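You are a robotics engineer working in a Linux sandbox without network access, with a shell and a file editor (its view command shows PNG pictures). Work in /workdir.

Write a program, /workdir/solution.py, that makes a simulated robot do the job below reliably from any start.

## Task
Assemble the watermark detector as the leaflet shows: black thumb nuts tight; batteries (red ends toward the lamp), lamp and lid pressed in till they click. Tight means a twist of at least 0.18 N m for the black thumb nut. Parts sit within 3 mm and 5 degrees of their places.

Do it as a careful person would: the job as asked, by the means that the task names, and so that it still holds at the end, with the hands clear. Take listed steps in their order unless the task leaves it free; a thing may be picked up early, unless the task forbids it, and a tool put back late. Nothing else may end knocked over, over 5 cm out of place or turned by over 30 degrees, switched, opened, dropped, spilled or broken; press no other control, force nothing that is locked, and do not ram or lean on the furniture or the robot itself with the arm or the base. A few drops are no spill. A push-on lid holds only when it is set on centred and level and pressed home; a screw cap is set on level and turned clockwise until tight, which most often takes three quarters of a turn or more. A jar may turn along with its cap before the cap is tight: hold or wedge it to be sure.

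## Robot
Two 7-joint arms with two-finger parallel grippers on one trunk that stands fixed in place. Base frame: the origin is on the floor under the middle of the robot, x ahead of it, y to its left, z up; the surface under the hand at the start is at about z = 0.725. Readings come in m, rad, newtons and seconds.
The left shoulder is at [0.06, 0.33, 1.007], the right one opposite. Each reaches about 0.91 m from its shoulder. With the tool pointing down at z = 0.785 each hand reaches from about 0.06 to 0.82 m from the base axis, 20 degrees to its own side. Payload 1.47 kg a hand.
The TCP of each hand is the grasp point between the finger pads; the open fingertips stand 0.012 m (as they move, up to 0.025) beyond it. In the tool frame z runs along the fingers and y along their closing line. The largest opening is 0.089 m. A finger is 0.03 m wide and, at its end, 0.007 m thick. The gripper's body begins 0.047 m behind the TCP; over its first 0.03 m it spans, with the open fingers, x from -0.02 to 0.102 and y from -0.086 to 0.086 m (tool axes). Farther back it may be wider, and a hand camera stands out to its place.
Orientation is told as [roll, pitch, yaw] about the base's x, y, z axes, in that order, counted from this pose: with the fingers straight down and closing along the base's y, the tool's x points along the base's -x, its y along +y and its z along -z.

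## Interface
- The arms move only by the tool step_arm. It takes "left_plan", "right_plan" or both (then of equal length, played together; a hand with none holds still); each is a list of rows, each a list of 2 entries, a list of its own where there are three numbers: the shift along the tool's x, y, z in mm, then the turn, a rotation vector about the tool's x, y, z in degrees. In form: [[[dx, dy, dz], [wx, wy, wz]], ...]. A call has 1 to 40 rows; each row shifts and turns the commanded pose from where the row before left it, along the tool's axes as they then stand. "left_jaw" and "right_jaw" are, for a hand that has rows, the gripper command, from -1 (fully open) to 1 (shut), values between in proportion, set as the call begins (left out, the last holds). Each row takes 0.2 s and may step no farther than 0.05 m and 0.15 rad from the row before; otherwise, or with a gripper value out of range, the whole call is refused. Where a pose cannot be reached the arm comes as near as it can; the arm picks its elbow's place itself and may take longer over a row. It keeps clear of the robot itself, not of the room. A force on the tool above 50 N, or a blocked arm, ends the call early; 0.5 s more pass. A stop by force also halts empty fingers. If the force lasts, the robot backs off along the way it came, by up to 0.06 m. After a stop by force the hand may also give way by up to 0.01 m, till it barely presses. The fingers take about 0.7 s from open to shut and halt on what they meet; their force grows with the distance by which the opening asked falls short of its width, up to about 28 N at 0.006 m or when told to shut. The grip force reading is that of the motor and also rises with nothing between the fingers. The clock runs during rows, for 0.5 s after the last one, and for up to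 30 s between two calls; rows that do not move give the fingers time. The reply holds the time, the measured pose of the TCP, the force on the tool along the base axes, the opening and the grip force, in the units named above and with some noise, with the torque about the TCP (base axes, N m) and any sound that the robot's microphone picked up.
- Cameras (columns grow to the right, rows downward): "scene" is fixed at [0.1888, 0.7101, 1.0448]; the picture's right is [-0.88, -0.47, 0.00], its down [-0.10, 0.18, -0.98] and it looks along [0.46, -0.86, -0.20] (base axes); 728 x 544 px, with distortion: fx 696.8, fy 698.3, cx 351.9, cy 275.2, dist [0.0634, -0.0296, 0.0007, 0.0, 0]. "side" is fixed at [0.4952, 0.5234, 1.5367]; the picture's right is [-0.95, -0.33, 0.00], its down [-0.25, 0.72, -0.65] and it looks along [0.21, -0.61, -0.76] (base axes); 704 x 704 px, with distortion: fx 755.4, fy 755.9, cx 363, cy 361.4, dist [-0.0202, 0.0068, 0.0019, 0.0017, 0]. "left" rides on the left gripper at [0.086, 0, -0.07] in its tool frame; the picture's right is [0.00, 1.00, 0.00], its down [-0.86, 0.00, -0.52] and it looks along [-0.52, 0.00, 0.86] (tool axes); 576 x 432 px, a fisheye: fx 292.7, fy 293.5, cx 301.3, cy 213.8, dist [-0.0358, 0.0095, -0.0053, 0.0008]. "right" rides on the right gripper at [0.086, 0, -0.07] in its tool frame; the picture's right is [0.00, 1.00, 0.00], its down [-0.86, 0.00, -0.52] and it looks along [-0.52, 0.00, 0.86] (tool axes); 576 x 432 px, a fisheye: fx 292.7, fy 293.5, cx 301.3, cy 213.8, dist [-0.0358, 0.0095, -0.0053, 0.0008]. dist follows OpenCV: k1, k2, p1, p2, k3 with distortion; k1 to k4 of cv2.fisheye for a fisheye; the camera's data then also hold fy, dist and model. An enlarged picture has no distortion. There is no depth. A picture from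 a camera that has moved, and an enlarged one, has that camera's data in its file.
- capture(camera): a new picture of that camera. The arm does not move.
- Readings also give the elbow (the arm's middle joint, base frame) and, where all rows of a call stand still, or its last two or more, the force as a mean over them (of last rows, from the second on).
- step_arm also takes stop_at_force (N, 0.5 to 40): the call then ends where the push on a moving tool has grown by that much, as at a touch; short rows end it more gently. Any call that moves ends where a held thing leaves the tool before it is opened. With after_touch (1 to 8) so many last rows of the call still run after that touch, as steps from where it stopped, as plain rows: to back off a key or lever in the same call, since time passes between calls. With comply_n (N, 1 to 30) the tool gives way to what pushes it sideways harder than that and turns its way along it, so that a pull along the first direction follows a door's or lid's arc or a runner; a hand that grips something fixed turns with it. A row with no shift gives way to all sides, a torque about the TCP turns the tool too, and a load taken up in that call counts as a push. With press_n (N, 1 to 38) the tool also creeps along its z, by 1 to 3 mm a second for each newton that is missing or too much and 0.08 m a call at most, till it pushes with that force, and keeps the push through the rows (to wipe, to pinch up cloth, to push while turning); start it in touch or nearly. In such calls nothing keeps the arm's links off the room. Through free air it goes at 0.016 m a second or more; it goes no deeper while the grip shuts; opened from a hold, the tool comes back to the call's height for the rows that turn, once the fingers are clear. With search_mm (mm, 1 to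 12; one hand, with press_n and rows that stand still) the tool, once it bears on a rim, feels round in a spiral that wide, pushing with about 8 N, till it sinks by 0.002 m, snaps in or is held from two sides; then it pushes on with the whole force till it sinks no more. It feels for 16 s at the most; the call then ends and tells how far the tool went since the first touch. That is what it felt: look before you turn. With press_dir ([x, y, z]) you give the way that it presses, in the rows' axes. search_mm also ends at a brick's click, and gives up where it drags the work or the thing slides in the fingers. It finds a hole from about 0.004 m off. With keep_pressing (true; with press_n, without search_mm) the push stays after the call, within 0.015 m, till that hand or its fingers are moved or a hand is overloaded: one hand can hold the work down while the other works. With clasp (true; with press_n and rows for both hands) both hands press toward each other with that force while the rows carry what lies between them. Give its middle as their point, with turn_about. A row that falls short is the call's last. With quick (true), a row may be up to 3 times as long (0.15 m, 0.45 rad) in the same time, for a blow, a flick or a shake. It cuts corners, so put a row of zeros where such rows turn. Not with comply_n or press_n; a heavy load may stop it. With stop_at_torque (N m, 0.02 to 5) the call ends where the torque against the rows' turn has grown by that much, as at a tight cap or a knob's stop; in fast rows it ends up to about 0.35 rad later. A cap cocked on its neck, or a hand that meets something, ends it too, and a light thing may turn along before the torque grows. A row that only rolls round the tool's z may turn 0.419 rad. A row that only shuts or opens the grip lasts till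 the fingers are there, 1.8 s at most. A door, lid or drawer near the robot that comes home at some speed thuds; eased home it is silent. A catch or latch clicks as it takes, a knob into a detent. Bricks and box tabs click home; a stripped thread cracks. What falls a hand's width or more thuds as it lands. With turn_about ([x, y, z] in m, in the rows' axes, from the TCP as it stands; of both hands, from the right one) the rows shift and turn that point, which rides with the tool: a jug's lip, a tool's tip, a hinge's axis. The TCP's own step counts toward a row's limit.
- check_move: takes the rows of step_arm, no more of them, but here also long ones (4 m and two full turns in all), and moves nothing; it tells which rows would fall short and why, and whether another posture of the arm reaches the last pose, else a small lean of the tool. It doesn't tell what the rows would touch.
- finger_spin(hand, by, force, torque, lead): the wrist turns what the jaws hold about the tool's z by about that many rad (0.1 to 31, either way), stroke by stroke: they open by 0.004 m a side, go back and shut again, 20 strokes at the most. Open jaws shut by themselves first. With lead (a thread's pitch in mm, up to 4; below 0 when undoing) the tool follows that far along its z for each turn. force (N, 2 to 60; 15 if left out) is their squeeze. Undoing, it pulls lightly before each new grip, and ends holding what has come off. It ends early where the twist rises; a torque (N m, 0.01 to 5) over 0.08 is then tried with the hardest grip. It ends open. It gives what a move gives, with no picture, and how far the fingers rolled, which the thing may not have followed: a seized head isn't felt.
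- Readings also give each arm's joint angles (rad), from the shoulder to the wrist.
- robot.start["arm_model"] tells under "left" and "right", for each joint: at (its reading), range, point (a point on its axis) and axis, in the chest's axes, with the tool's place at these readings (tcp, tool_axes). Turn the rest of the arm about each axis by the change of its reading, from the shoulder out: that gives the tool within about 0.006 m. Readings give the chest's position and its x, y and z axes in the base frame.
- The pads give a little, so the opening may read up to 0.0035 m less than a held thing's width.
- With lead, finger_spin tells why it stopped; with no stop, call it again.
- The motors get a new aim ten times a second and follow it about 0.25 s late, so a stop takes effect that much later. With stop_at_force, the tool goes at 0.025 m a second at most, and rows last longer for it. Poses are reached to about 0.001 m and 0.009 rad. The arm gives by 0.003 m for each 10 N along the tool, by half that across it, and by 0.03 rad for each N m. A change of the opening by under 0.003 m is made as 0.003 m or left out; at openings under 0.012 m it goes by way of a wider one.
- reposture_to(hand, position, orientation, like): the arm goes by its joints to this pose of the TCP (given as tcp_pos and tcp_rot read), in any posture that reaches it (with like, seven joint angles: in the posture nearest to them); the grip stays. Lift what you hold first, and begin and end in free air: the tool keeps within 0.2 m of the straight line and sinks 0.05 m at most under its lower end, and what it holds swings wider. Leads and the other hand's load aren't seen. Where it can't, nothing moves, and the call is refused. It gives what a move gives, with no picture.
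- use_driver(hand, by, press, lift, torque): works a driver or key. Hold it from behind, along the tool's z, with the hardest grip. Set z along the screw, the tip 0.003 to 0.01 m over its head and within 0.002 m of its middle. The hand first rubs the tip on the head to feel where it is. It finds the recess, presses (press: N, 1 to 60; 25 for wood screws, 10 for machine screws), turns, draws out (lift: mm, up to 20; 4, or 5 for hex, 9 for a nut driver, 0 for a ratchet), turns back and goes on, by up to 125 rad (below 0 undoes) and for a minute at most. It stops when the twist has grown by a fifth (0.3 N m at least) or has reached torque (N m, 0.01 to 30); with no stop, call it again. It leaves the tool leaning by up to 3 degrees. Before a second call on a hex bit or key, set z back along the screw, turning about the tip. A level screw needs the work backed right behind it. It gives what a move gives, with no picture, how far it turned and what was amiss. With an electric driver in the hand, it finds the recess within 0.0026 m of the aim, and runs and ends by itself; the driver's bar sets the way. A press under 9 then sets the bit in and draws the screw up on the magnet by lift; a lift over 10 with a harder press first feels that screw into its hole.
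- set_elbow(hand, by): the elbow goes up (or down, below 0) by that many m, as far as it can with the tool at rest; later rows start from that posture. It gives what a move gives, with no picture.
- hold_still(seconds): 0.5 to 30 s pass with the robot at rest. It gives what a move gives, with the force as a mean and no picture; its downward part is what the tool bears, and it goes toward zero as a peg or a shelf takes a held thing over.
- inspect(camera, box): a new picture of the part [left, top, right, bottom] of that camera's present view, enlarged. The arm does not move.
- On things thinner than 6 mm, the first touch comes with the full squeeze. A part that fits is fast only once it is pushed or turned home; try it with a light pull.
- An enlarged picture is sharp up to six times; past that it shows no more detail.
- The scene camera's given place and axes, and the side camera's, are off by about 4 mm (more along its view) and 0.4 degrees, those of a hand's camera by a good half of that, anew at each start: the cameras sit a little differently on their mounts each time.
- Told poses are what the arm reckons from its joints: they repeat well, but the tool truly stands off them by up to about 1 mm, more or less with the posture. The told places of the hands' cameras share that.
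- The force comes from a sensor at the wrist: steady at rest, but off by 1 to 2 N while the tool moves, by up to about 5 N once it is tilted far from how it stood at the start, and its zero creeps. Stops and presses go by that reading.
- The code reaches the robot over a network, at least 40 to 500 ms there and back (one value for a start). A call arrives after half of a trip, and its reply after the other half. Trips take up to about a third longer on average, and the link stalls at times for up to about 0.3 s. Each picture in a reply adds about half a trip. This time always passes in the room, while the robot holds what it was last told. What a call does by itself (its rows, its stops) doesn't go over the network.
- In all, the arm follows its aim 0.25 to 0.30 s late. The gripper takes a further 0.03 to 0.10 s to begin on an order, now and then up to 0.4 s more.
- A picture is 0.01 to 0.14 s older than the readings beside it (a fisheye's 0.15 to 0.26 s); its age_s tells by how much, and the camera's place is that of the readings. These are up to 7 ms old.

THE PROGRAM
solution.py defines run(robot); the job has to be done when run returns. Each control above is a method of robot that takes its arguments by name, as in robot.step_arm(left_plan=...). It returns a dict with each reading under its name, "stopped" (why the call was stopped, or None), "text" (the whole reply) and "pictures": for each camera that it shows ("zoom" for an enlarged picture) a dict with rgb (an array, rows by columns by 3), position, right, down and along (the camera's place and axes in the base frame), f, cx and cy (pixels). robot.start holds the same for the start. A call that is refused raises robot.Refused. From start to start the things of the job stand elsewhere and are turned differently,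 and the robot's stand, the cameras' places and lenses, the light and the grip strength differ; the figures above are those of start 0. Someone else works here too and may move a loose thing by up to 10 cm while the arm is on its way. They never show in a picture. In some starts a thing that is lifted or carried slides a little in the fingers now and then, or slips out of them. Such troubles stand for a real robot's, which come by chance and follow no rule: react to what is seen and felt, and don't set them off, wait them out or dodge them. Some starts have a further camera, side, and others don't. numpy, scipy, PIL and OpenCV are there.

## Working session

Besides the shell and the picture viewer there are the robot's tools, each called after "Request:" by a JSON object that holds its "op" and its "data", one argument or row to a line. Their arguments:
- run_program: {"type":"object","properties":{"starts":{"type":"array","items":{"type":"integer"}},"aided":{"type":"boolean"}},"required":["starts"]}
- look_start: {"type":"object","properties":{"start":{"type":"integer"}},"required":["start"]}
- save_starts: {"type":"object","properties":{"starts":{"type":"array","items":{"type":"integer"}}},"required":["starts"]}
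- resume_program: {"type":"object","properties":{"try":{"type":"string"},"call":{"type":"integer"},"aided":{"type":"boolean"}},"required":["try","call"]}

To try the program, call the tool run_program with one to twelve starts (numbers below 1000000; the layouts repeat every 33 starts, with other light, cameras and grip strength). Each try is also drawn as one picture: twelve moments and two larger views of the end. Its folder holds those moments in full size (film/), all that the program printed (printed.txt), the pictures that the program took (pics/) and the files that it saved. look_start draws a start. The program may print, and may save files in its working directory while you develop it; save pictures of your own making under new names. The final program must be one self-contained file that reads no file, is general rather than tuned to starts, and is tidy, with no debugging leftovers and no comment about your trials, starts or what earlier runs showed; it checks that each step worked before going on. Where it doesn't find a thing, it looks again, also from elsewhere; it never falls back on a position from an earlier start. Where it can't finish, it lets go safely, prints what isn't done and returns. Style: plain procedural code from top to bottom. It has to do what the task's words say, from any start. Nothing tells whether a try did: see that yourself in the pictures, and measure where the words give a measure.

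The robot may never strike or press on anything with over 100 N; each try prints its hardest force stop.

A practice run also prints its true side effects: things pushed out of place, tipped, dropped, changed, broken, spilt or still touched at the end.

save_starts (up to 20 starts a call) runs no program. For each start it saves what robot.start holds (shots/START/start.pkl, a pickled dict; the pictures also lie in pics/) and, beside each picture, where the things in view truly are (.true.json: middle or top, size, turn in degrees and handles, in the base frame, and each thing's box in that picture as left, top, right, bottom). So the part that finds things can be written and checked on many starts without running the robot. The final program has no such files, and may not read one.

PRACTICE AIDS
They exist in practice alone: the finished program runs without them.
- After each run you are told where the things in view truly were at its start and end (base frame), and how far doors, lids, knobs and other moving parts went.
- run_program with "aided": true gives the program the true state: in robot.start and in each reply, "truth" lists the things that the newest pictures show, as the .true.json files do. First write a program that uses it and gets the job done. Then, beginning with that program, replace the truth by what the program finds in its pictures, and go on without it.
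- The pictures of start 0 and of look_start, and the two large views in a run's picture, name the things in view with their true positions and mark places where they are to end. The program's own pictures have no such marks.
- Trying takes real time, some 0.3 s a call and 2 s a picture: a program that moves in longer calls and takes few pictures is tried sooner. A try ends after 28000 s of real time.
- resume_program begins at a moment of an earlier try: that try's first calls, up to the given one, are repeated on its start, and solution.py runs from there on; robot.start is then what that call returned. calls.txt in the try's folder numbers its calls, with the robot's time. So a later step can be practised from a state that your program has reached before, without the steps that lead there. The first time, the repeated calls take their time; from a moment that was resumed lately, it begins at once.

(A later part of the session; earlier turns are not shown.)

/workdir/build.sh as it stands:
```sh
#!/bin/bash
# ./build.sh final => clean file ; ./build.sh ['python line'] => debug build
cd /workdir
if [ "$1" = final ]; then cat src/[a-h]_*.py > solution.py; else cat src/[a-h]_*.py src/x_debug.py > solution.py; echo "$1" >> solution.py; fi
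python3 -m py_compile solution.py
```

```bash
cd /workdir && cat src/d_motion.py; cat chk.sh lg.sh
```

```text
# ---------------------------------------------------------------- moving

world = SimpleNamespace()
FINGERS_DOWN = np.diag([-1.0, 1.0, -1.0, 1.0])
SHOULDER = {"left": np.array([0.06, 0.33, 1.007]), "right": np.array([0.06, -0.33, 1.007])}
UPPER_ARM, FOREARM, WRIST_OFFSET, WRIST_TO_TCP = 0.2977, 0.3512, 0.076, 0.247
WIDE_OPEN = 0.089
TRAVEL = TABLE + 0.15
STILL = [[0.0, 0.0, 0.0], [0.0, 0.0, 0.0]]
MAP_LOW, MAP_HIGH, MAP_STEP = np.array([0.25, -0.8]), np.array([1.1, 0.65]), 5 * MM
LEAFLET_TOP, LEAFLET_LEAN = TABLE + 0.28, 0.36
# Outer points of the hand with its fingers shut; the first three of each side go along as they open.
HULL = np.array([(x, y * s, z) for s in (-1, 1) for x, y, z in (
    (-15, 11, 22), (15, 11, 22), (0, 46, -50), (0, 0, 25), (-27, 52, -47), (27, 52, -47), (112, 22, -62),
    (112, 22, -104), (70, 22, -62), (-56, 20, -80), (-48, 52, -140), (48, 52, -140))]) * MM
SPREAD = np.array([(0, s * (k < 3) / 2, 0) for s in (-1, 1) for k in range(12)])


def tool(hand):
    roll, pitch, yaw = world.reading[hand + "_tcp_rot"]
    return pose(world.reading[hand + "_tcp_pos"], yaw, pitch, roll) @ FINGERS_DOWN


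def opening(hand):
    return world.reading[hand + "_finger_gap"]


def last_joint(hand):
    """The wrist's roll, counted the way that tightens a nut."""
    return world.reading[hand + "_joint angles"][6] * (1 if hand == "right" else -1)


def wrist(hand, position, z):
    """With the elbow up: the arm's stretch as a share of its length, the tool's x where the last joint is in the
    middle of its range, and how well that is defined. In line with the forearm, the wrist stays the right way up."""
    flange = position - WRIST_TO_TCP * z - SHOULDER[hand]
    forearm = unit(flange)
    for _ in range(3):
        ahead = forearm - dot(forearm, z) * z + 8 * np.maximum(dot(forearm, z) - 0.88, 0) * (UP - dot(UP, z) * z)
        line = flange - WRIST_OFFSET * unit(ahead)
        length = norm(line, axis=-1, keepdims=True)
        bend = 0.22 + np.arccos(np.clip((length ** 2 + FOREARM ** 2 - UPPER_ARM ** 2) / (2 * length * FOREARM), -1, 1))
        forearm = unit(line) * np.cos(bend) - unit(UP - dot(UP, unit(line)) * unit(line)) * np.sin(bend)
    return length[..., 0] / (UPPER_ARM + FOREARM), unit(ahead), norm(ahead, axis=-1)


def roll_of(hand, T):
    ahead = wrist(hand, T[..., :3, 3], T[..., :3, 2])[1]
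    return np.arctan2(-dot(ahead, T[..., :3, 1]), dot(ahead, T[..., :3, 0]))[..., 0]


def rolled(hand, position, z, roll):
    """The tool pose at this place, pointing along z, with the last joint rolled so far."""
    ahead = wrist(hand, np.array(position), z)[1]
    x = ahead * np.cos(roll) + np.cross(z, ahead) * np.sin(roll)
    T = np.eye(4)
    T[:3] = np.stack([x, np.cross(z, x), z, position], 1)
    return T


def leaflet_room(tools, gaps=WIDE_OPEN):
    """How far the hand stays in front of the leaflets at these tool poses and openings."""
    points = (HULL + np.multiply.outer(gaps, SPREAD)) @ tools[..., :3, :3].swapaxes(-1, -2) + tools[..., None, :3, 3]
    column = np.clip(((points[..., 1] - MAP_LOW[1]) / MAP_STEP).astype(int), 0, len(world.leaflets) - 1)
    room = world.leaflets[column] + LEAFLET_LEAN * (points[..., 2] - TABLE) - points[..., 0]
    return np.maximum(room, points[..., 2] - LEAFLET_TOP).min(-1)


def crowding(room, fair, least=None):
    """What it costs to have so little room: steeply more below a fair amount, and infinite below the least."""
    cost = np.exp(-np.maximum(room - fair, 0) / (1.5 * fair)) + 8 * np.maximum(1 - room / fair, 0)
    return np.where(room > (least or fair), cost, np.inf)


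def strain(hand, T):
    """What it costs the arm to hold these tool poses: 0 at ease, infinite out of reach."""
    stretch, ahead, defined = wrist(hand, T[..., :3, 3], T[..., :3, 2])
    roll = np.arccos(np.clip(dot(ahead, T[..., :3, 0])[..., 0], -1, 1))
    out = T[..., :3, 3] - WRIST_TO_TCP * T[..., :3, 2] - SHOULDER[hand]
    across = np.arctan2(-out[..., 1] * np.sign(SHOULDER[hand][1]), out[..., 0])
    cost = np.maximum(stretch - 0.93, 0) * 25 + np.maximum(roll - 2.4, 0) * 3 + np.maximum(across - 0.6, 0) * 3
    return np.where((stretch < 0.985) & (roll < 2.85) & (defined > 0.3) & (across < 0.9), cost, np.inf)


def straight(start, end, step, turn=0.1):
    """Poses at even steps from start to end."""
    by = untwist(inv(start) @ end)
    count = int(max(norm(by[:3]) / step, norm(by[3:]) / turn)) + 1
    return [start @ twist(by * (i + 1) / count) for i in range(count)]


def swing(hand, start, end, step):
    """Poses from start to end that turn the way round which the last joint allows."""
    first, last = last_joint(hand) + wrap(roll_of(hand, start) - last_joint(hand)), roll_of(hand, end)
    tilt = norm(end[:3, 2] - start[:3, 2])
    count = int(max(norm(end[:3, 3] - start[:3, 3]) / step, abs(last - first) / 0.12, tilt / 0.08)) + 1
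    path = []
    for share in np.arange(1, count + 1) / count:
        between = start + (end - start) * share
        T = rolled(hand, between[:3, 3], unit(between[:3, 2]), first + (last - first) * share)
        path += straight(path[-1] if path else start, T, 0.048, 0.145)
    return path


def play(hand, path, gap=None, settle=0, **options):
    """Runs the hand along the poses; gap is the opening asked of the fingers. Tells whether it was stopped."""
    poses = [world.aim[hand]] + list(path)
    steps = [untwist(inv(a) @ b) for a, b in zip(poses, poses[1:])]
    rows = [[(s[:3] / MM).tolist(), (s[3:] / DEG).tolist()] for s in steps] + [STILL] * settle
    if gap is not None:
        options[hand + "_jaw"] = float(np.clip(1 - 2 * gap / WIDE_OPEN, -1, 1))
    for first in range(0, len(rows), 40):
        world.reading = world.robot.step_arm(**{hand + "_plan": rows[first:first + 40]}, **options)
        world.heard += [line for line in world.reading["text"].splitlines() if line.startswith("heard")]
        if world.reading["stopped"]:
            world.aim[hand] = tool(hand)
            return True
    world.aim[hand] = poses[-1]
    return False


def move(hand, target, step=0.03, **options):
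    return play(hand, straight(world.aim[hand], target, step), **options)


def glide(hand, path, gap=None):
    """Runs through free air, where nothing should stop the hand, and comes to rest."""
    if play(hand, path, gap, settle=2):
        raise Trouble(f"the {hand} hand was stopped on its way ({world.reading['stopped']})")
    if norm(world.aim[hand][:3, 3] - tool(hand)[:3, 3]) > 2 * MM:
        world.aim[hand] = tool(hand)


def rise(hand, height, gap=None):
    glide(hand, straight(world.aim[hand], shifted(world.aim[hand], UP * height), 0.012), gap)


def route(hand, target):
    """Up, across and down to the target; drawn back toward the robot where a leaflet is in the way."""
    start, step = world.aim[hand], 0.025 if world.held else 0.04
    near = untwist(inv(start) @ target)
    if norm(near[:2]) < 0.015 and norm(near[3:]) < 0.2:
        return straight(start, target, step / 2)
    first, last = (at_height(T, max(T[2, 3], TRAVEL)) for T in (start, target))
    for back in (0, 0.06, 0.12, 0.2):
        a, b = (shifted(T, (-np.clip(T[0, 3] - 0.5, 0, back), 0, 0)) for T in (first, last))
        across = swing(hand, a, b, step)
        if leaflet_room(np.array(across)).min() > 15 * MM:
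            break
    if back:
        across = straight(first, a, step) + across + straight(b, last, step)
    return straight(start, first, step) + across + straight(last, target, step / 2)


def wound_up(hand):
    """The shoulder's first and third joints may turn against each other till one is at its end."""
    return np.abs(world.reading[hand + "_joint angles"])[[0, 2]].max() > 2.6


def unwind(hand):
    place = SHOULDER[hand] * [1, 0.85, 1] + [0.46, 0, 0]
    glide(hand, route(hand, rolled(hand, place, -UP, np.clip(last_joint(hand), -2, 2))))
    for ahead in (0.05, 0.1, 0.0):
        try:
            world.reading = world.robot.set_elbow(hand=hand, by=0.2)
            like = np.array(world.reading[hand + "_joint angles"]) * [0, 0, 0, 1, 0, 1, 1]
            world.reading = world.robot.reposture_to(hand=hand, position=(place + [ahead, 0, 0]).tolist(),
                                                     orientation=world.reading[hand + "_tcp_rot"], like=like.tolist())
            break
        except world.robot.Refused as refusal:
            print(f"The {hand} arm did not change its posture: {refusal}")
    world.aim[hand] = tool(hand)


def travel(hand, target, gap=None):
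    for last in (False, False, True):
        glide(hand, route(hand, target), gap)
        off = untwist(inv(tool(hand)) @ target)
        if wound_up(hand) and not last:
            unwind(hand)
        elif norm(off[:3]) < 4 * MM and norm(off[3:]) < 3 * DEG:
            return
        world.aim[hand] = tool(hand)
    raise Trouble(f"the {hand} hand did not get where it was sent")


def park(hand):
    place = np.array([0.36, 0.44 * np.sign(SHOULDER[hand][1]), TABLE + 0.27])
    if norm(world.aim[hand][:3, 3] - place) > 0.02:
        glide(hand, route(hand, rolled(hand, place, -UP, np.clip(last_joint(hand), -2, 2))))


def use(hand):
    park("right" if hand == "left" else "left")
    world.active = hand


def home_in(hand, target, within=0.3 * MM, tries=6):
    """The joints stick and slip by about a millimetre: nudges the aim till the measured pose is on target."""
    for _ in range(tries):
        now = tool(hand)
        shift = target[:3, 3] - now[:3, 3]
        turn = Rotation.from_matrix(target[:3, :3] @ now[:3, :3].T).as_rotvec()
        if norm(shift[:2]) < within and abs(shift[2]) < 0.7 * MM and norm(turn) < 0.4 * DEG:
            return
        aim = shifted(world.aim[hand], shift * (1.0 if norm(shift) > 1.5 * MM else 0.7))
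        aim[:3, :3] = Rotation.from_rotvec(0.8 * turn).as_matrix() @ aim[:3, :3]
        if move(hand, aim, 0.005, settle=1, stop_at_force=12):
            return


def lower(hand, by, force=5, step=0.002):
    """Goes straight down till it meets something; tells whether it did."""
    return move(hand, shifted(world.aim[hand], -UP * by), step, stop_at_force=force, settle=1)


def look(hand, point=None, radius=None):
    """A view from the hand's camera: all of it, or enlarged round the point."""
    if point is None:
        picture = world.robot.capture(camera=hand)["pictures"][hand]
    else:
        camera = tool(hand) @ world.camera_in_tool[hand] @ world.mount[hand]
        lens = world.lens[hand]
        height, width = lens["rgb"].shape[:2]
        middle = pixels(SimpleNamespace(lens=lens, camera=camera), point)
        half = int(np.clip(lens["f"] * np.arctan2(radius, norm(point - camera[:3, 3])), 48, 170))
        u, v = (int(np.clip(m, half, size - half)) for m, size in zip(middle, (width, height)))
        picture = world.robot.inspect(camera=hand, box=[u - half, v - half, u + half, v + half])["pictures"]["zoom"]
    return make_view(picture, tool(hand), opening(hand), world.mount[hand], world.tint[hand])


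def viewpoint(hand, point, distance, roll, tilt):
    """The tool pose, tilted away from the shoulder, from which the camera looks straight at the point."""
    z = unit((point - SHOULDER[hand]) * [1, 1, 0]) * np.sin(tilt) - UP * np.cos(tilt)
    T = rolled(hand, point - 0.1 * z, z, roll)
    return shifted(T, point - apply(T @ world.camera_in_tool[hand], UP * distance))


def viewpoints(hand, point, distance):
    """The poses from which the hand can look at the point, in the order of their roll."""
    for tilt in np.array([0, 12, 24]) * DEG:
        poses = np.array([viewpoint(hand, point, distance, roll, tilt) for roll in np.arange(-2.6, 2.61, 0.2)])
        poses = poses[(strain(hand, poses) < 1.2) & (leaflet_room(poses) > 0.02) & (poses[:, 2, 3] > TABLE + 0.11)]
        if len(poses) > 14:
            break
    return poses


#!/bin/bash
# chk.sh RUN : snaps, thuds, last torques per try
for d in runs/$1*; do
  echo "$d snaps $(grep -o 'heard: snap' $d/log.txt | wc -l) other: $(grep -o "heard: [a-z ,]*" $d/log.txt | grep -v 'heard: snap$' | sort | uniq -c | tr -s ' \n' ' ') screwed: $(grep 'screwed.*True, *True\|screwed.*True)' $d/log.txt | sed 's/np.float64//g; s/np.True_/True/g' | tail -4 | grep -o ') (.*' | sed 's/[()]//g' | awk -F'[ ,]+' '{printf "%.2f/%s ", $2, $3}') lowers $(grep -c 'lowered' $d/log.txt) real $(grep -o 'real seconds.*' $d/log.txt | cut -c14-17)"
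done
#!/bin/bash
# lg.sh RUN [from-pattern] [n]
sed 's/np.float64//g; s/array//g; s/  */ /g' runs/$1/log.txt | cut -c1-${W:-230} | awk -v p="${2:-.}" '$0~p{f=1} f' | head -${3:-60}
```

```bash
cd /workdir && ./build.sh final && awk 'length>120 {print FILENAME": "FNR": "length}' solution.py; wc -l solution.py; grep -n -i 'start [0-9]\|trial\|debug\|open(\|truth\|pickle' solution.py; for r in runs/048*; do echo $r; done; W=170 ./lg.sh 048_17 'frame' 0; ls runs/048*17* | head
```

```text
2001 solution.py
runs/048_start12
runs/048_start13
runs/048_start14
runs/048_start15
runs/048_start16
runs/048_start17
runs/048_start18
runs/048_start19
calls.txt
cp_0.pk
cp_1.pk
cp_2.pk
cp_3.pk
cp_4.pk
cp_5.pk
cp_6.pk
cp_fail2.pk
filmsed: can't read runs/048_17/log.txt: No such file or directory
```

Request:
{"op": "run_program", "data": {
  "starts": [233,234,235,236,237,238,239,240,241,242,243,244],
  "aided": false
}}

```text
start 233: the program ran to its end; ended at 1042 s after 520 calls; force stops 0; side effects: none; picture: runs/049_start233/film.png
truly, at the start (base frame, m): detector base middle [0.685, 0.091, 0.758], turned -148.0 degrees; stamp plate middle [0.589, -0.06, 0.729], turned -114.0 degrees; clear acrylic block middle [0.505, -0.138, 0.735], turned -106.0 degrees; blue clamp frame middle [0.719, -0.178, 0.74], turned -93.0 degrees; green filter slide middle [0.797, 0.265, 0.756], turned -76.0 degrees; black thumb nut middle [0.582, -0.163, 0.731], turned -97.0 degrees; black thumb nut middle [0.676, -0.045, 0.731], turned 112.0 degrees; orange lamp plug middle [0.647, 0.219, 0.741], turned -85.0 degrees; battery middle [0.757, 0.338, 0.736], turned -93.0 degrees; battery middle [0.808, 0.335, 0.736], turned -93.0 degrees; grey battery lid middle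 [0.507, -0.003, 0.734], turned -118.0 degrees; orange index tab middle [0.57, -0.355, 0.738], turned -99.0 degrees; frame rest middle [0.719, -0.178, 0.731], turned -93.0 degrees; purple index tab middle [0.645, -0.355, 0.738], turned -81.0 degrees; green index tab middle [0.57, -0.42, 0.738], turned -88.0 degrees; red index tab middle [0.645, -0.42, 0.738], turned -83.0 degrees
truly, at the end (base frame, m): detector base middle [0.643, 0.093, 0.758], turned -134.0 degrees; stamp plate middle [0.6, 0.048, 0.751], turned -134.0 degrees; clear acrylic block middle [0.6, 0.049, 0.765], turned 47.0 degrees; blue clamp frame middle [0.6, 0.048, 0.778], turned 47.0 degrees; green filter slide middle [0.627, 0.076, 0.768], turned -134.0 degrees; black thumb nut middle [0.573, 0.074, 0.787], turned 26.0 degrees; black thumb nut middle [0.627, 0.023, 0.787], turned -89.0 degrees; orange lamp plug middle [0.643, 0.093, 0.763], turned -134.0 degrees; battery middle [0.679, 0.145, 0.754], turned -134.0 degrees; battery middle [0.692, 0.132, 0.754], turned -134.0 degrees; grey battery lid middle [0.686, 0.138, 0.756], turned -133.0 degrees; green index tab middle [0.57, -0.42, 0.738], turned -88.0 degrees; orange index tab middle [0.57, -0.355, 0.738], turned -99.0 degrees; comb rail middle [0.64, -0.493, 0.759], turned 0.0 degrees; comb rail middle [0.64, -0.537, 0.759], turned 0.0 degrees; red index tab middle [0.645, -0.42, 0.738], turned -83.0 degrees
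Trouble: the fingers did not close on the black thumb nut
Trouble: the black thumb nut is not where it was
The detector is assembled.

start 234: the program ran to its end; ended at 854 s after 505 calls; force stops 0; side effects: none; picture: runs/049_start234/film.png
truly, at the start (base frame, m): detector base middle [0.579, 0.066, 0.758], turned -151.0 degrees; stamp plate middle [0.526, -0.17, 0.729], turned -80.0 degrees; clear acrylic block middle [0.501, -0.288, 0.735], turned -63.0 degrees; blue clamp frame middle [0.634, -0.163, 0.74], turned -80.0 degrees; green filter slide middle [0.667, 0.214, 0.756], turned -92.0 degrees; black thumb nut middle [0.431, -0.022, 0.731], turned 10.0 degrees; black thumb nut middle [0.563, -0.335, 0.731], turned -175.0 degrees; orange lamp plug middle [0.561, 0.246, 0.741], turned -53.0 degrees; battery middle [0.621, 0.323, 0.736], turned -105.0 degrees; battery middle [0.672, 0.309, 0.736], turned -105.0 degrees; grey battery lid middle [0.406, 0.29, 0.734], turned 31.0 degrees; frame rest middle [0.634, -0.163, 0.731], turned -80.0 degrees; orange index tab middle [0.47, -0.405, 0.738], turned -99.0 degrees; purple index tab middle [0.545, -0.405, 0.738], turned -81.0 degrees; blue index tab middle [0.62, -0.405, 0.738], turned -98.0 degrees; green index tab middle [0.47, -0.47, 0.738], turned -88.0 degrees
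truly, at the end (base frame, m): detector base middle [0.581, 0.067, 0.758], turned -152.0 degrees; stamp plate middle [0.526, 0.038, 0.751], turned 28.0 degrees; clear acrylic block middle [0.526, 0.038, 0.765], turned -152.0 degrees; blue clamp frame middle [0.526, 0.039, 0.778], turned 28.0 degrees; green filter slide middle [0.56, 0.056, 0.768], turned 28.0 degrees; black thumb nut middle [0.543, 0.005, 0.787], turned -95.0 degrees; black thumb nut middle [0.508, 0.071, 0.787], turned 87.0 degrees; orange lamp plug middle [0.58, 0.067, 0.763], turned -152.0 degrees; battery middle [0.631, 0.104, 0.754], turned -152.0 degrees; battery middle [0.64, 0.087, 0.754], turned -152.0 degrees; grey battery lid middle [0.635, 0.096, 0.758], turned -152.0 degrees; green index tab middle [0.47, -0.47, 0.738], turned -88.0 degrees; orange index tab middle [0.47, -0.405, 0.738], turned -99.0 degrees; comb rail middle [0.54, -0.543, 0.759], turned 0.0 degrees; red index tab middle [0.545, -0.47, 0.738], turned -83.0 degrees; purple index tab middle [0.545, -0.405, 0.738], turned -81.0 degrees
The detector is assembled.

start 235: the program ran to its end; ended at 1018 s after 551 calls; force stops 0; side effects: none; picture: runs/049_start235/film.png
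truly, at the start (base frame, m): detector base middle [0.592, 0.015, 0.758], turned -75.0 degrees; stamp plate middle [0.509, -0.162, 0.729], turned -72.0 degrees; clear acrylic block middle [0.49, -0.242, 0.735], turned -74.0 degrees; blue clamp frame middle [0.65, -0.16, 0.74], turned -101.0 degrees; green filter slide middle [0.664, 0.214, 0.756], turned -87.0 degrees; black thumb nut middle [0.415, -0.009, 0.731], turned 179.0 degrees; black thumb nut middle [0.777, -0.231, 0.731], turned -75.0 degrees; orange lamp plug middle [0.443, 0.068, 0.741], turned -65.0 degrees; battery middle [0.621, 0.298, 0.736], turned -81.0 degrees; battery middle [0.672, 0.306, 0.736], turned -81.0 degrees; grey battery lid middle [0.411, 0.209, 0.734], turned 47.0 degrees; battery rest middle [0.646, 0.302, 0.729], turned -81.0 degrees; orange index tab middle [0.47, -0.405, 0.738], turned -99.0 degrees; frame rest middle [0.65, -0.16, 0.731], turned -101.0 degrees; filter holder middle [0.664, 0.214, 0.735], turned 3.0 degrees; purple index tab middle [0.545, -0.405, 0.738], turned -81.0 degrees
truly, at the end (base frame, m): detector base middle [0.592, 0.015, 0.758], turned -76.0 degrees; stamp plate middle [0.608, -0.046, 0.751], turned -76.0 degrees; clear acrylic block middle [0.607, -0.046, 0.765], turned -76.0 degrees; blue clamp frame middle [0.608, -0.045, 0.778], turned -76.0 degrees; green filter slide middle [0.598, -0.009, 0.768], turned -76.0 degrees; black thumb nut middle [0.572, -0.055, 0.787], turned -171.0 degrees; black thumb nut middle [0.643, -0.037, 0.787], turned 74.0 degrees; orange lamp plug middle [0.592, 0.014, 0.763], turned -76.0 degrees; battery middle [0.568, 0.072, 0.754], turned -76.0 degrees; battery middle [0.586, 0.077, 0.754], turned -76.0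 degrees; grey battery lid middle [0.577, 0.074, 0.756], turned 104.0 degrees; green index tab middle [0.47, -0.47, 0.738], turned -88.0 degrees; orange index tab middle [0.47, -0.405, 0.738], turned -99.0 degrees; comb rail middle [0.54, -0.543, 0.759], turned 0.0 degrees; red index tab middle [0.545, -0.47, 0.738], turned -83.0 degrees; purple index tab middle [0.545, -0.405, 0.738], turned -81.0 degrees
The detector is assembled.

start 236: the program ran to its end; ended at 903 s after 511 calls; force stops 0; side effects: none; picture: runs/049_start236/film.png
truly, at the start (base frame, m): detector base middle [0.475, 0.005, 0.758], turned -81.0 degrees; stamp plate middle [0.415, -0.196, 0.729], turned -87.0 degrees; clear acrylic block middle [0.542, -0.16, 0.735], turned -69.0 degrees; blue clamp frame middle [0.644, -0.098, 0.74], turned -109.0 degrees; green filter slide middle [0.645, 0.147, 0.756], turned -60.0 degrees; black thumb nut middle [0.678, -0.184, 0.731], turned 109.0 degrees; black thumb nut middle [0.57, -0.27, 0.731], turned 8.0 degrees; orange lamp plug middle [0.397, 0.185, 0.741], turned -95.0 degrees; battery middle [0.543, 0.323, 0.736], turned -86.0 degrees; battery middle [0.595, 0.327, 0.736], turned -86.0 degrees; grey battery lid middle [0.627, 0.022, 0.734], turned -21.0 degrees; battery rest middle [0.568, 0.325, 0.729], turned -86.0 degrees; filter holder middle [0.645, 0.147, 0.735], turned 30.0 degrees; orange index tab middle [0.42, -0.405, 0.738], turned -99.0 degrees; purple index tab middle [0.495, -0.405, 0.738], turned -81.0 degrees; blue index tab middle [0.57, -0.405, 0.738], turned -98.0 degrees
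truly, at the end (base frame, m): detector base middle [0.475, 0.005, 0.758], turned -81.0 degrees; stamp plate middle [0.485, -0.057, 0.751], turned -81.0 degrees; clear acrylic block middle [0.485, -0.057, 0.765], turned -82.0 degrees; blue clamp frame middle [0.484, -0.057, 0.778], turned 99.0 degrees; green filter slide middle [0.479, -0.018, 0.768], turned -81.0 degrees; black thumb nut middle [0.521, -0.051, 0.787], turned 52.0 degrees; black thumb nut middle [0.448, -0.063, 0.787], turned 67.0 degrees; orange lamp plug middle [0.475, 0.005, 0.763], turned -81.0 degrees; battery middle [0.475, 0.067, 0.754], turned -81.0 degrees; battery middle [0.456, 0.064, 0.754], turned -81.0 degrees; grey battery lid middle [0.466, 0.066, 0.756], turned -81.0 degrees; green index tab middle [0.42, -0.47, 0.738], turned -88.0 degrees; orange index tab middle [0.42, -0.405, 0.738], turned -99.0 degrees; comb rail middle [0.49, -0.543, 0.759], turned 0.0 degrees; red index tab middle [0.495, -0.47, 0.738], turned -83.0 degrees; purple index tab middle [0.495, -0.405, 0.738], turned -81.0 degrees
The detector is assembled.

start 237: the program ran to its end; ended at 1033 s after 568 calls; force stops 0; side effects: none; picture: runs/049_start237/film.png
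truly, at the start (base frame, m): detector base middle [0.497, 0.102, 0.758], turned 69.0 degrees; stamp plate middle [0.545, -0.124, 0.729], turned -81.0 degrees; clear acrylic block middle [0.462, -0.186, 0.735], turned -69.0 degrees; blue clamp frame middle [0.668, -0.177, 0.74], turned -66.0 degrees; green filter slide middle [0.662, 0.039, 0.756], turned -127.0 degrees; black thumb nut middle [0.469, -0.049, 0.731], turned 104.0 degrees; black thumb nut middle [0.765, -0.071, 0.731], turned -176.0 degrees; orange lamp plug middle [0.683, 0.112, 0.741], turned -27.0 degrees; battery middle [0.715, 0.232, 0.736], turned -66.0 degrees; battery middle [0.763, 0.253, 0.736], turned -66.0 degrees; grey battery lid middle [0.527, 0.271, 0.734], turned -127.0 degrees; battery rest middle [0.738, 0.242, 0.729], turned -66.0 degrees; filter holder middle [0.662, 0.039, 0.735], turned -37.0 degrees; frame rest middle [0.668, -0.177, 0.731], turned -66.0 degrees
truly, at the end (base frame, m): detector base middle [0.498, 0.102, 0.758], turned 67.0 degrees; stamp plate middle [0.523, 0.16, 0.751], turned 68.0 degrees; clear acrylic block middle [0.522, 0.16, 0.765], turned 67.0 degrees; blue clamp frame middle [0.522, 0.159, 0.778], turned 67.0 degrees; green filter slide middle [0.508, 0.124, 0.768], turned -112.0 degrees; black thumb nut middle [0.557, 0.146, 0.787], turned -74.0 degrees; black thumb nut middle [0.488, 0.174, 0.787], turned -81.0 degrees; orange lamp plug middle [0.499, 0.103, 0.763], turned 66.0 degrees; battery middle [0.484, 0.042, 0.754], turned 67.0 degrees; battery middle [0.466, 0.049, 0.754], turned 67.0 degrees; grey battery lid middle [0.475, 0.046, 0.758], turned -113.0 degrees; orange index tab middle [0.52, -0.455, 0.738], turned -99.0 degrees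; green index tab middle [0.52, -0.52, 0.738], turned -88.0 degrees; purple index tab middle [0.595, -0.455, 0.738], turned -81.0 degrees; red index tab middle [0.595, -0.52, 0.738], turned -83.0 degrees; comb rail middle [0.59, -0.593, 0.759], turned 0.0 degrees
Trouble: the fingers did not close on the stamp plate
Trouble: the stamp plate is not where it was
The detector is assembled.

start 238: the program ran to its end; ended at 881 s after 509 calls; force stops 0; side effects: none; picture: runs/049_start238/film.png
truly, at the start (base frame, m): detector base middle [0.554, 0.089, 0.758], turned -56.0 degrees; stamp plate middle [0.57, -0.079, 0.729], turned -93.0 degrees; clear acrylic block middle [0.574, -0.223, 0.735], turned -92.0 degrees; blue clamp frame middle [0.656, -0.156, 0.74], turned -82.0 degrees; green filter slide middle [0.744, 0.216, 0.756], turned -86.0 degrees; black thumb nut middle [0.69, -0.058, 0.731], turned 40.0 degrees; black thumb nut middle [0.682, -0.263, 0.731], turned -109.0 degrees; orange lamp plug middle [0.645, 0.237, 0.741], turned -78.0 degrees; battery middle [0.708, 0.327, 0.736], turned -88.0 degrees; battery middle [0.76, 0.329, 0.736], turned -88.0 degrees; grey battery lid middle [0.478, 0.312, 0.734], turned 16.0 degrees; orange index tab middle [0.52, -0.355, 0.738], turned -99.0 degrees; frame rest middle [0.656, -0.156, 0.731], turned -82.0 degrees; purple index tab middle [0.595, -0.355, 0.738], turned -81.0 degrees; filter holder middle [0.744, 0.216, 0.735], turned 4.0 degrees; battery rest middle [0.734, 0.328, 0.729], turned -88.0 degrees
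truly, at the end (base frame, m): detector base middle [0.551, 0.088, 0.758], turned -56.0 degrees; stamp plate middle [0.586, 0.036, 0.751], turned -57.0 degrees; clear acrylic block middle [0.585, 0.036, 0.765], turned -56.0 degrees; blue clamp frame middle [0.586, 0.035, 0.778], turned -57.0 degrees; green filter slide middle [0.564, 0.068, 0.768], turned 123.0 degrees; black thumb nut middle [0.617, 0.056, 0.787], turned 168.0 degrees; black thumb nut middle [0.555, 0.015, 0.787], turned -82.0 degrees; orange lamp plug middle [0.551, 0.088, 0.763], turned -56.0 degrees; battery middle [0.509, 0.134, 0.754], turned -56.0 degrees; battery middle [0.525, 0.144, 0.754], turned -57.0 degrees; grey battery lid middle [0.517, 0.139, 0.756], turned -56.0 degrees; green index tab middle [0.52, -0.42, 0.738], turned -88.0 degrees; orange index tab middle [0.52, -0.355, 0.738], turned -99.0 degrees; comb rail middle [0.59, -0.493, 0.759], turned 0.0 degrees; comb rail middle [0.59, -0.537, 0.759], turned 0.0 degrees; red index tab middle [0.595, -0.42, 0.738], turned -83.0 degrees
The detector is assembled.

start 239: the program ran to its end; ended at 849 s after 500 calls; force stops 0; side effects: none; picture: runs/049_start239/film.png
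truly, at the start (base frame, m): detector base middle [0.671, -0.03, 0.758], turned -3.0 degrees; stamp plate middle [0.649, -0.132, 0.729], turned -71.0 degrees; clear acrylic block middle [0.55, -0.134, 0.735], turned -111.0 degrees; blue clamp frame middle [0.755, -0.203, 0.74], turned -99.0 degrees; green filter slide middle [0.778, 0.071, 0.756], turned -107.0 degrees; black thumb nut middle [0.598, -0.251, 0.731], turned 180.0 degrees; black thumb nut middle [0.622, -0.322, 0.731], turned -121.0 degrees; orange lamp plug middle [0.656, 0.197, 0.741], turned -78.0 degrees; battery middle [0.681, 0.32, 0.736], turned -88.0 degrees; battery middle [0.733, 0.322, 0.736], turned -88.0 degrees; grey battery lid middle [0.598, 0.116, 0.734], turned -63.0 degrees; orange index tab middle [0.62, -0.405, 0.738], turned -99.0 degrees; purple index tab middle [0.695, -0.405, 0.738], turned -81.0 degrees; green index tab middle [0.62, -0.47, 0.738], turned -88.0 degrees; frame rest middle [0.755, -0.203, 0.731], turned -99.0 degrees; red index tab middle [0.695, -0.47, 0.738], turned -83.0 degrees
truly, at the end (base frame, m): detector base middle [0.613, -0.032, 0.758], turned -5.0 degrees; stamp plate middle [0.675, -0.038, 0.751], turned 175.0 degrees; clear acrylic block middle [0.675, -0.038, 0.765], turned -5.0 degrees; blue clamp frame middle [0.674, -0.038, 0.778], turned -5.0 degrees; green filter slide middle [0.636, -0.034, 0.768], turned 175.0 degrees; black thumb nut middle [0.679, -0.001, 0.787], turned -79.0 degrees; black thumb nut middle [0.672, -0.075, 0.787], turned -123.0 degrees; orange lamp plug middle [0.613, -0.032, 0.763], turned -5.0 degrees; battery middle [0.553, -0.017, 0.754], turned -5.0 degrees; battery middle [0.551, -0.036, 0.754], turned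 -5.0 degrees; grey battery lid middle [0.552, -0.026, 0.756], turned -5.0 degrees; green index tab middle [0.62, -0.47, 0.738], turned -88.0 degrees; orange index tab middle [0.62, -0.405, 0.738], turned -99.0 degrees; comb rail middle [0.69, -0.543, 0.759], turned 0.0 degrees; red index tab middle [0.695, -0.47, 0.738], turned -83.0 degrees; purple index tab middle [0.695, -0.405, 0.738], turned -81.0 degrees
The detector is assembled.

start 240: the program ran to its end; ended at 1070 s after 543 calls; force stops 0; side effects: none; picture: runs/049_start240/film.png
truly, at the start (base frame, m): detector base middle [0.699, -0.095, 0.758], turned 90.0 degrees; stamp plate middle [0.564, -0.258, 0.729], turned -69.0 degrees; clear acrylic block middle [0.491, -0.286, 0.735], turned -96.0 degrees; blue clamp frame middle [0.716, -0.283, 0.74], turned -98.0 degrees; green filter slide middle [0.744, 0.122, 0.756], turned -76.0 degrees; black thumb nut middle [0.52, -0.186, 0.731], turned -121.0 degrees; black thumb nut middle [0.576, -0.4, 0.731], turned -160.0 degrees; orange lamp plug middle [0.67, 0.091, 0.741], turned -81.0 degrees; battery middle [0.835, 0.165, 0.736], turned -58.0 degrees; battery middle [0.879, 0.192, 0.736], turned -58.0 degrees; grey battery lid middle [0.592, 0.193, 0.734], turned -5.0 degrees; filter holder middle [0.744, 0.122, 0.735], turned 14.0 degrees; battery rest middle [0.856, 0.178, 0.729], turned -58.0 degrees; frame rest middle [0.716, -0.283, 0.731], turned -98.0 degrees
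truly, at the end (base frame, m): detector base middle [0.598, -0.055, 0.758], turned 104.0 degrees; stamp plate middle [0.583, 0.006, 0.751], turned -76.0 degrees; clear acrylic block middle [0.583, 0.005, 0.765], turned -76.0 degrees; blue clamp frame middle [0.583, 0.005, 0.778], turned -76.0 degrees; green filter slide middle [0.592, -0.032, 0.768], turned -77.0 degrees; black thumb nut middle [0.547, -0.003, 0.787], turned -96.0 degrees; black thumb nut middle [0.619, 0.015, 0.787], turned 10.0 degrees; orange lamp plug middle [0.598, -0.055, 0.763], turned 104.0 degrees; battery middle [0.621, -0.112, 0.754], turned 104.0 degrees; battery middle [0.603, -0.117, 0.754], turned 104.0 degrees; grey battery lid middle [0.612, -0.115, 0.756], turned -76.0 degrees; orange index tab middle [0.57, -0.505, 0.738], turned -99.0 degrees; green index tab middle [0.57, -0.57, 0.738], turned -88.0 degrees; purple index tab middle [0.645, -0.505, 0.738], turned -81.0 degrees; red index tab middle [0.645, -0.57, 0.738], turned -83.0 degrees; comb rail middle [0.64, -0.643, 0.759], turned 0.0 degrees
The detector is assembled.

start 241: the program ran to its end; ended at 1071 s after 509 calls; force stops 0; side effects: none; picture: runs/049_start241/film.png
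truly, at the start (base frame, m): detector base middle [0.546, 0.094, 0.758], turned 104.0 degrees; stamp plate middle [0.499, -0.108, 0.729], turned -66.0 degrees; clear acrylic block middle [0.602, -0.236, 0.735], turned -134.0 degrees; blue clamp frame middle [0.67, -0.101, 0.74], turned -91.0 degrees; green filter slide middle [0.76, 0.24, 0.756], turned -85.0 degrees; black thumb nut middle [0.704, -0.19, 0.731], turned 55.0 degrees; black thumb nut middle [0.703, 0.02, 0.731], turned -74.0 degrees; orange lamp plug middle [0.693, 0.175, 0.741], turned -92.0 degrees; battery middle [0.647, 0.341, 0.736], turned -102.0 degrees; battery middle [0.697, 0.329, 0.736], turned -102.0 degrees; grey battery lid middle [0.536, 0.318, 0.734], turned -27.0 degrees; frame rest middle [0.67, -0.101, 0.731], turned -91.0 degrees; orange index tab middle [0.52, -0.355, 0.738], turned -99.0 degrees; purple index tab middle [0.595, -0.355, 0.738], turned -81.0 degrees; green index tab middle [0.52, -0.42, 0.738], turned -88.0 degrees; blue index tab middle [0.67, -0.355, 0.738], turned -98.0 degrees
truly, at the end (base frame, m): detector base middle [0.547, 0.095, 0.758], turned 104.0 degrees; stamp plate middle [0.532, 0.155, 0.751], turned 104.0 degrees; clear acrylic block middle [0.532, 0.155, 0.765], turned 104.0 degrees; blue clamp frame middle [0.532, 0.155, 0.778], turned -76.0 degrees; green filter slide middle [0.541, 0.118, 0.768], turned -76.0 degrees; black thumb nut middle [0.568, 0.164, 0.787], turned -22.0 degrees; black thumb nut middle [0.496, 0.146, 0.787], turned -47.0 degrees; orange lamp plug middle [0.547, 0.095, 0.763], turned 104.0 degrees; battery middle [0.571, 0.037, 0.754], turned 104.0 degrees; battery middle [0.552, 0.033, 0.754], turned 104.0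 degrees; grey battery lid middle [0.562, 0.035, 0.756], turned -77.0 degrees; green index tab middle [0.52, -0.42, 0.738], turned -88.0 degrees; orange index tab middle [0.52, -0.355, 0.738], turned -99.0 degrees; comb rail middle [0.59, -0.493, 0.759], turned 0.0 degrees; comb rail middle [0.59, -0.537, 0.759], turned 0.0 degrees; red index tab middle [0.595, -0.42, 0.738], turned -83.0 degrees
The detector is assembled.

start 242: the program ran to its end; ended at 1168 s after 660 calls; force stops 0; side effects: none; picture: runs/049_start242/film.png
truly, at the start (base frame, m): detector base middle [0.618, -0.06, 0.758], turned -180.0 degrees; stamp plate middle [0.605, -0.308, 0.729], turned -100.0 degrees; clear acrylic block middle [0.698, -0.358, 0.735], turned -82.0 degrees; blue clamp frame middle [0.699, -0.278, 0.74], turned -94.0 degrees; green filter slide middle [0.778, -0.004, 0.756], turned -104.0 degrees; black thumb nut middle [0.509, -0.174, 0.731], turned 120.0 degrees; black thumb nut middle [0.593, -0.21, 0.731], turned 125.0 degrees; orange lamp plug middle [0.75, 0.065, 0.741], turned -41.0 degrees; battery middle [0.69, 0.216, 0.736], turned -87.0 degrees; battery middle [0.742, 0.218, 0.736], turned -87.0 degrees; grey battery lid middle [0.526, 0.058, 0.734], turned 16.0 degrees; battery rest middle [0.715, 0.217, 0.729], turned -87.0 degrees; frame rest middle [0.699, -0.278, 0.731], turned -94.0 degrees; filter holder middle [0.778, -0.004, 0.735], turned -14.0 degrees
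truly, at the end (base frame, m): detector base middle [0.595, -0.04, 0.758], turned -135.0 degrees; stamp plate middle [0.551, -0.084, 0.751], turned 45.0 degrees; clear acrylic block middle [0.551, -0.084, 0.765], turned 45.0 degrees; blue clamp frame middle [0.551, -0.084, 0.778], turned 45.0 degrees; green filter slide middle [0.579, -0.057, 0.768], turned -134.0 degrees; black thumb nut middle [0.577, -0.11, 0.787], turned -62.0 degrees; black thumb nut middle [0.525, -0.058, 0.787], turned -44.0 degrees; orange lamp plug middle [0.595, -0.04, 0.763], turned -135.0 degrees; battery middle [0.645, -0.003, 0.754], turned -135.0 degrees; battery middle [0.631, 0.01, 0.754], turned -135.0 degrees; grey battery lid middle [0.638, 0.004, 0.756], turned 45.0 degrees; orange index tab middle [0.57, -0.505, 0.738], turned -99.0 degrees; green index tab middle [0.57, -0.57, 0.738], turned -88.0 degrees; purple index tab middle [0.645, -0.505, 0.738], turned -81.0 degrees; red index tab middle [0.645, -0.57, 0.738], turned -83.0 degrees; comb rail middle [0.64, -0.643, 0.759], turned 0.0 degrees
Trouble: the fingers did not close on the stamp plate
Trouble: the stamp plate is not where it was
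Trouble: the green filter slide does not go into its seat
The detector is assembled.

start 243: the program ran to its end; ended at 897 s after 526 calls; force stops 0; side effects: none; picture: runs/049_start243/film.png
truly, at the start (base frame, m): detector base middle [0.634, 0.043, 0.758], turned 76.0 degrees; stamp plate middle [0.5, -0.113, 0.729], turned -103.0 degrees; clear acrylic block middle [0.568, -0.236, 0.735], turned -82.0 degrees; blue clamp frame middle [0.732, -0.213, 0.74], turned -107.0 degrees; green filter slide middle [0.692, 0.235, 0.756], turned -86.0 degrees; black thumb nut middle [0.481, -0.219, 0.731], turned -127.0 degrees; black thumb nut middle [0.692, -0.33, 0.731], turned -82.0 degrees; orange lamp plug middle [0.597, 0.199, 0.741], turned -75.0 degrees; battery middle [0.707, 0.321, 0.736], turned -92.0 degrees; battery middle [0.759, 0.319, 0.736], turned -92.0 degrees; grey battery lid middle [0.541, 0.279, 0.734], turned -35.0 degrees; orange index tab middle [0.52, -0.405, 0.738], turned -99.0 degrees; purple index tab middle [0.595, -0.405, 0.738], turned -81.0 degrees; green index tab middle [0.52, -0.47, 0.738], turned -88.0 degrees; frame rest middle [0.732, -0.213, 0.731], turned -107.0 degrees; blue index tab middle [0.67, -0.405, 0.738], turned -98.0 degrees
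truly, at the end (base frame, m): detector base middle [0.55, 0.025, 0.758], turned 1.0 degrees; stamp plate middle [0.613, 0.026, 0.751], turned -179.0 degrees; clear acrylic block middle [0.612, 0.026, 0.765], turned -179.0 degrees; blue clamp frame middle [0.613, 0.027, 0.778], turned -179.0 degrees; green filter slide middle [0.573, 0.025, 0.768], turned 1.0 degrees; black thumb nut middle [0.613, -0.011, 0.787], turned 123.0 degrees; black thumb nut middle [0.612, 0.063, 0.787], turned -36.0 degrees; orange lamp plug middle [0.55, 0.025, 0.763], turned 1.0 degrees; battery middle [0.489, 0.014, 0.754], turned 1.0 degrees; battery middle [0.489, 0.033, 0.754], turned 1.0 degrees; grey battery lid middle [0.489, 0.024, 0.756], turned 1.0 degrees; green index tab middle [0.52, -0.47, 0.738], turned -88.0 degrees; orange index tab middle [0.52, -0.405, 0.738], turned -99.0 degrees; comb rail middle [0.59, -0.543, 0.759], turned 0.0 degrees; red index tab middle [0.595, -0.47, 0.738], turned -83.0 degrees; purple index tab middle [0.595, -0.405, 0.738], turned -81.0 degrees
Trouble: the right hand was stopped on its way (stopped in row 11 (right hand): the held thing left the tool; the commanded pose is now the measured one)
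The detector is assembled.

start 244: the program ran to its end; ended at 951 s after 500 calls; force stops 0; side effects: none; picture: runs/049_start244/film.png
truly, at the start (base frame, m): detector base middle [0.559, 0.051, 0.758], turned -40.0 degrees; stamp plate middle [0.478, -0.177, 0.729], turned -50.0 degrees; clear acrylic block middle [0.49, -0.255, 0.735], turned -116.0 degrees; blue clamp frame middle [0.713, -0.125, 0.74], turned -107.0 degrees; green filter slide middle [0.726, 0.2, 0.756], turned -88.0 degrees; black thumb nut middle [0.662, -0.247, 0.731], turned -132.0 degrees; black thumb nut middle [0.726, -0.255, 0.731], turned 58.0 degrees; orange lamp plug middle [0.73, 0.077, 0.741], turned -87.0 degrees; battery middle [0.69, 0.269, 0.736], turned -66.0 degrees; battery middle [0.738, 0.29, 0.736], turned -66.0 degrees; grey battery lid middle [0.583, 0.318, 0.734], turned 36.0 degrees; battery rest middle [0.713, 0.279, 0.729], turned -66.0 degrees; filter holder middle [0.726, 0.2, 0.735], turned 2.0 degrees; green index tab middle [0.52, -0.47, 0.738], turned -88.0 degrees; comb rail middle [0.59, -0.587, 0.759], turned 0.0 degrees; comb rail middle [0.59, -0.543, 0.759], turned 0.0 degrees
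truly, at the end (base frame, m): detector base middle [0.56, 0.052, 0.758], turned -40.0 degrees; stamp plate middle [0.608, 0.012, 0.751], turned -40.0 degrees; clear acrylic block middle [0.607, 0.012, 0.765], turned -40.0 degrees; blue clamp frame middle [0.608, 0.011, 0.778], turned -40.0 degrees; green filter slide middle [0.577, 0.037, 0.768], turned -40.0 degrees; black thumb nut middle [0.584, -0.016, 0.787], turned 23.0 degrees; black thumb nut middle [0.631, 0.04, 0.787], turned 57.0 degrees; orange lamp plug middle [0.56, 0.052, 0.763], turned -40.0 degrees; battery middle [0.519, 0.099, 0.754], turned -40.0 degrees; battery middle [0.506, 0.084, 0.754], turned -40.0 degrees; grey battery lid middle [0.512, 0.091, 0.756], turned -40.0 degrees; green index tab middle [0.52, -0.47, 0.738], turned -88.0 degrees; orange index tab middle [0.52, -0.405, 0.738], turned -99.0 degrees; comb rail middle [0.59, -0.543, 0.759], turned 0.0 degrees; red index tab middle [0.595, -0.47, 0.738], turned -83.0 degrees; purple index tab middle [0.595, -0.405, 0.738], turned -81.0 degrees
The detector is assembled.
```

View /workdir/runs/049_start243/film.png

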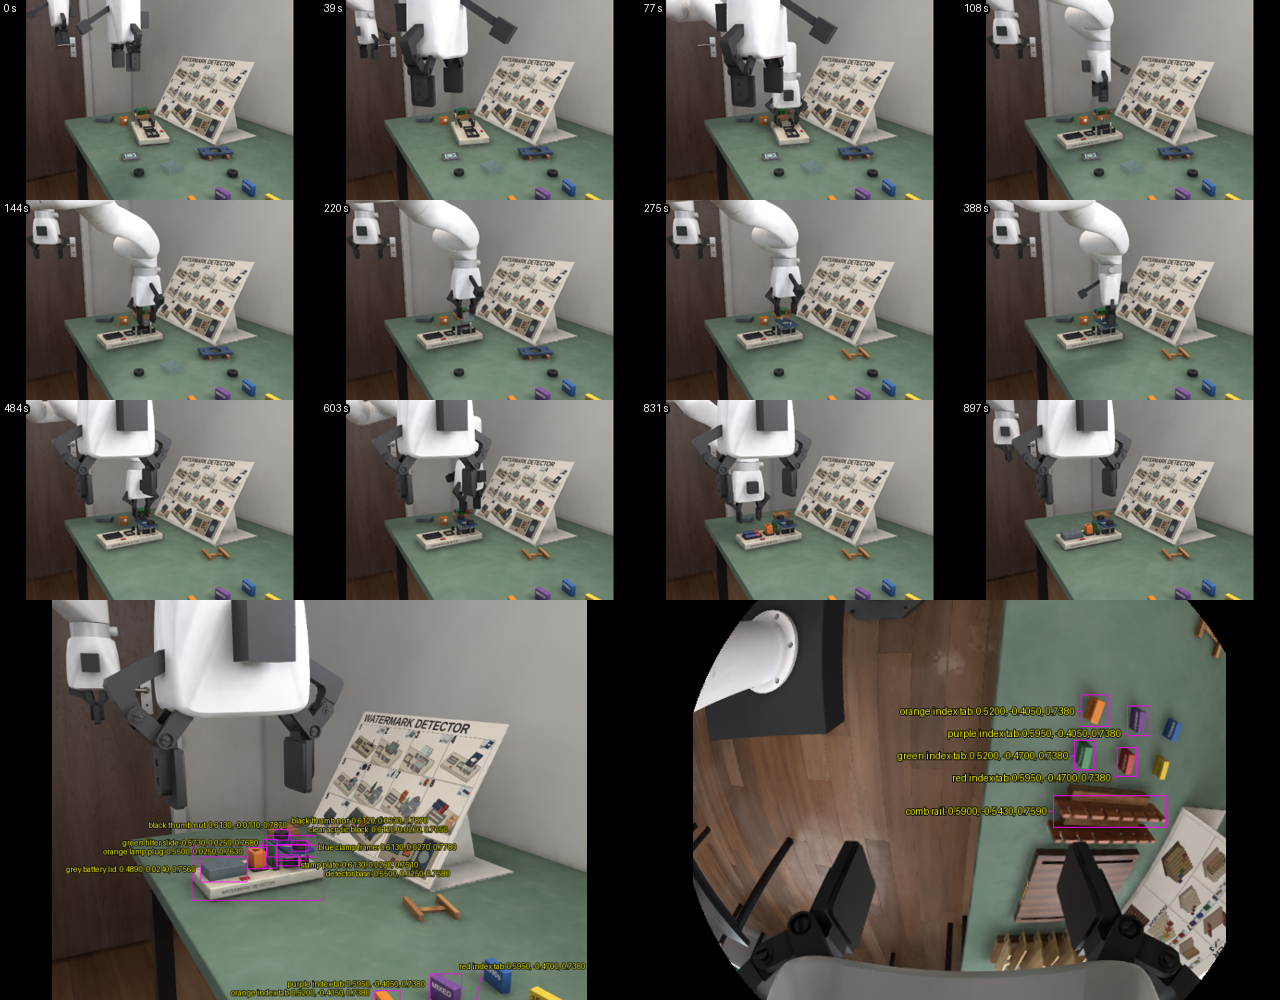

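```bash
cd /workdir && ls runs/049_start243 runs/049_start243/film && head -c 1500 runs/049_start243/calls.txt && for d in runs/049*; do echo $d $(grep -c -i 'snap' $d/calls.txt) $(grep -c -i 'thud' $d/calls.txt); done
```

```text
runs/049_start243:
calls.txt
film
film.png
pics
printed.txt
solution.py

runs/049_start243/film:
00_0s.png
01_39s.png
02_77s.png
03_108s.png
04_144s.png
05_220s.png
06_275s.png
07_388s.png
08_484s.png
09_603s.png
10_831s.png
11_897s.png
1 4.3 s step_arm
2 10.7 s step_arm
3 10.8 s capture
4 10.9 s inspect
5 11.7 s inspect
6 11.9 s inspect
7 12.1 s inspect
8 12.3 s inspect
9 12.6 s inspect
10 13.0 s inspect
11 13.7 s inspect
12 13.8 s inspect
13 14.0 s inspect
14 14.1 s inspect
15 14.3 s inspect
16 14.6 s inspect
17 14.9 s inspect
18 15.3 s inspect
19 15.7 s inspect
20 18.5 s step_arm
21 18.5 s capture
22 18.7 s inspect
23 18.9 s inspect
24 19.4 s inspect
25 19.6 s inspect
26 23.1 s step_arm
27 27.9 s step_arm
28 28.0 s capture
29 28.1 s inspect
30 30.9 s step_arm
31 30.9 s capture
32 39.3 s step_arm
33 45.1 s step_arm
34 45.1 s inspect
35 50.3 s step_arm
36 50.3 s inspect
37 55.7 s step_arm
38 55.8 s inspect
39 61.3 s step_arm
40 61.4 s inspect
41 71.1 s step_arm
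42 71.9 s step_arm
43 72.0 s inspect
44 73.8 s step_arm
45 75.8 s step_arm
46 76.8 s step_arm
47 78.5 s step_arm
48 87.5 s step_arm
49 89.4 s step_arm
50 91.2 s step_arm
51 92.8 s step_arm
52 92.9 s inspect
53 97.2 s step_arm
54 102.2 s step_arm
55 102.2 s inspect
56 107.8 s step_arm
57 107.8 s inspect
58 113.5 s step_arm
59 113.5 s inspect
60 118.8 s step_arm
61 118.9 s inspect
62 127.9 s step_arm
63 128.0 s inspect
64 129.6 s step_arm
65 131.6 s step_arm
66 132.6 s step_arm
67 134.1 s step_arm
68 136.1 s step_arm
69 141.5 s step_arm
70 141.6 s inspect
71 143.6 s step_arm
72 143.6 s inspect
73 145.6 s step_arm
74 145.7 s inspect
75 147.1 s step_arm
76 148.1 s step_arm
77 149.1 s step_arm
78 150.1 s step_arm
79 151.1 s step_arm
80 152.1 s step_arm
81runs/049_start233 0 0
runs/049_start234 0 0
runs/049_start235 0 0
runs/049_start236 0 0
runs/049_start237 0 0
runs/049_start238 0 0
runs/049_start239 0 0
runs/049_start240 0 0
runs/049_start241 0 0
runs/049_start242 0 0
runs/049_start243 0 0
runs/049_start244 0 0
```

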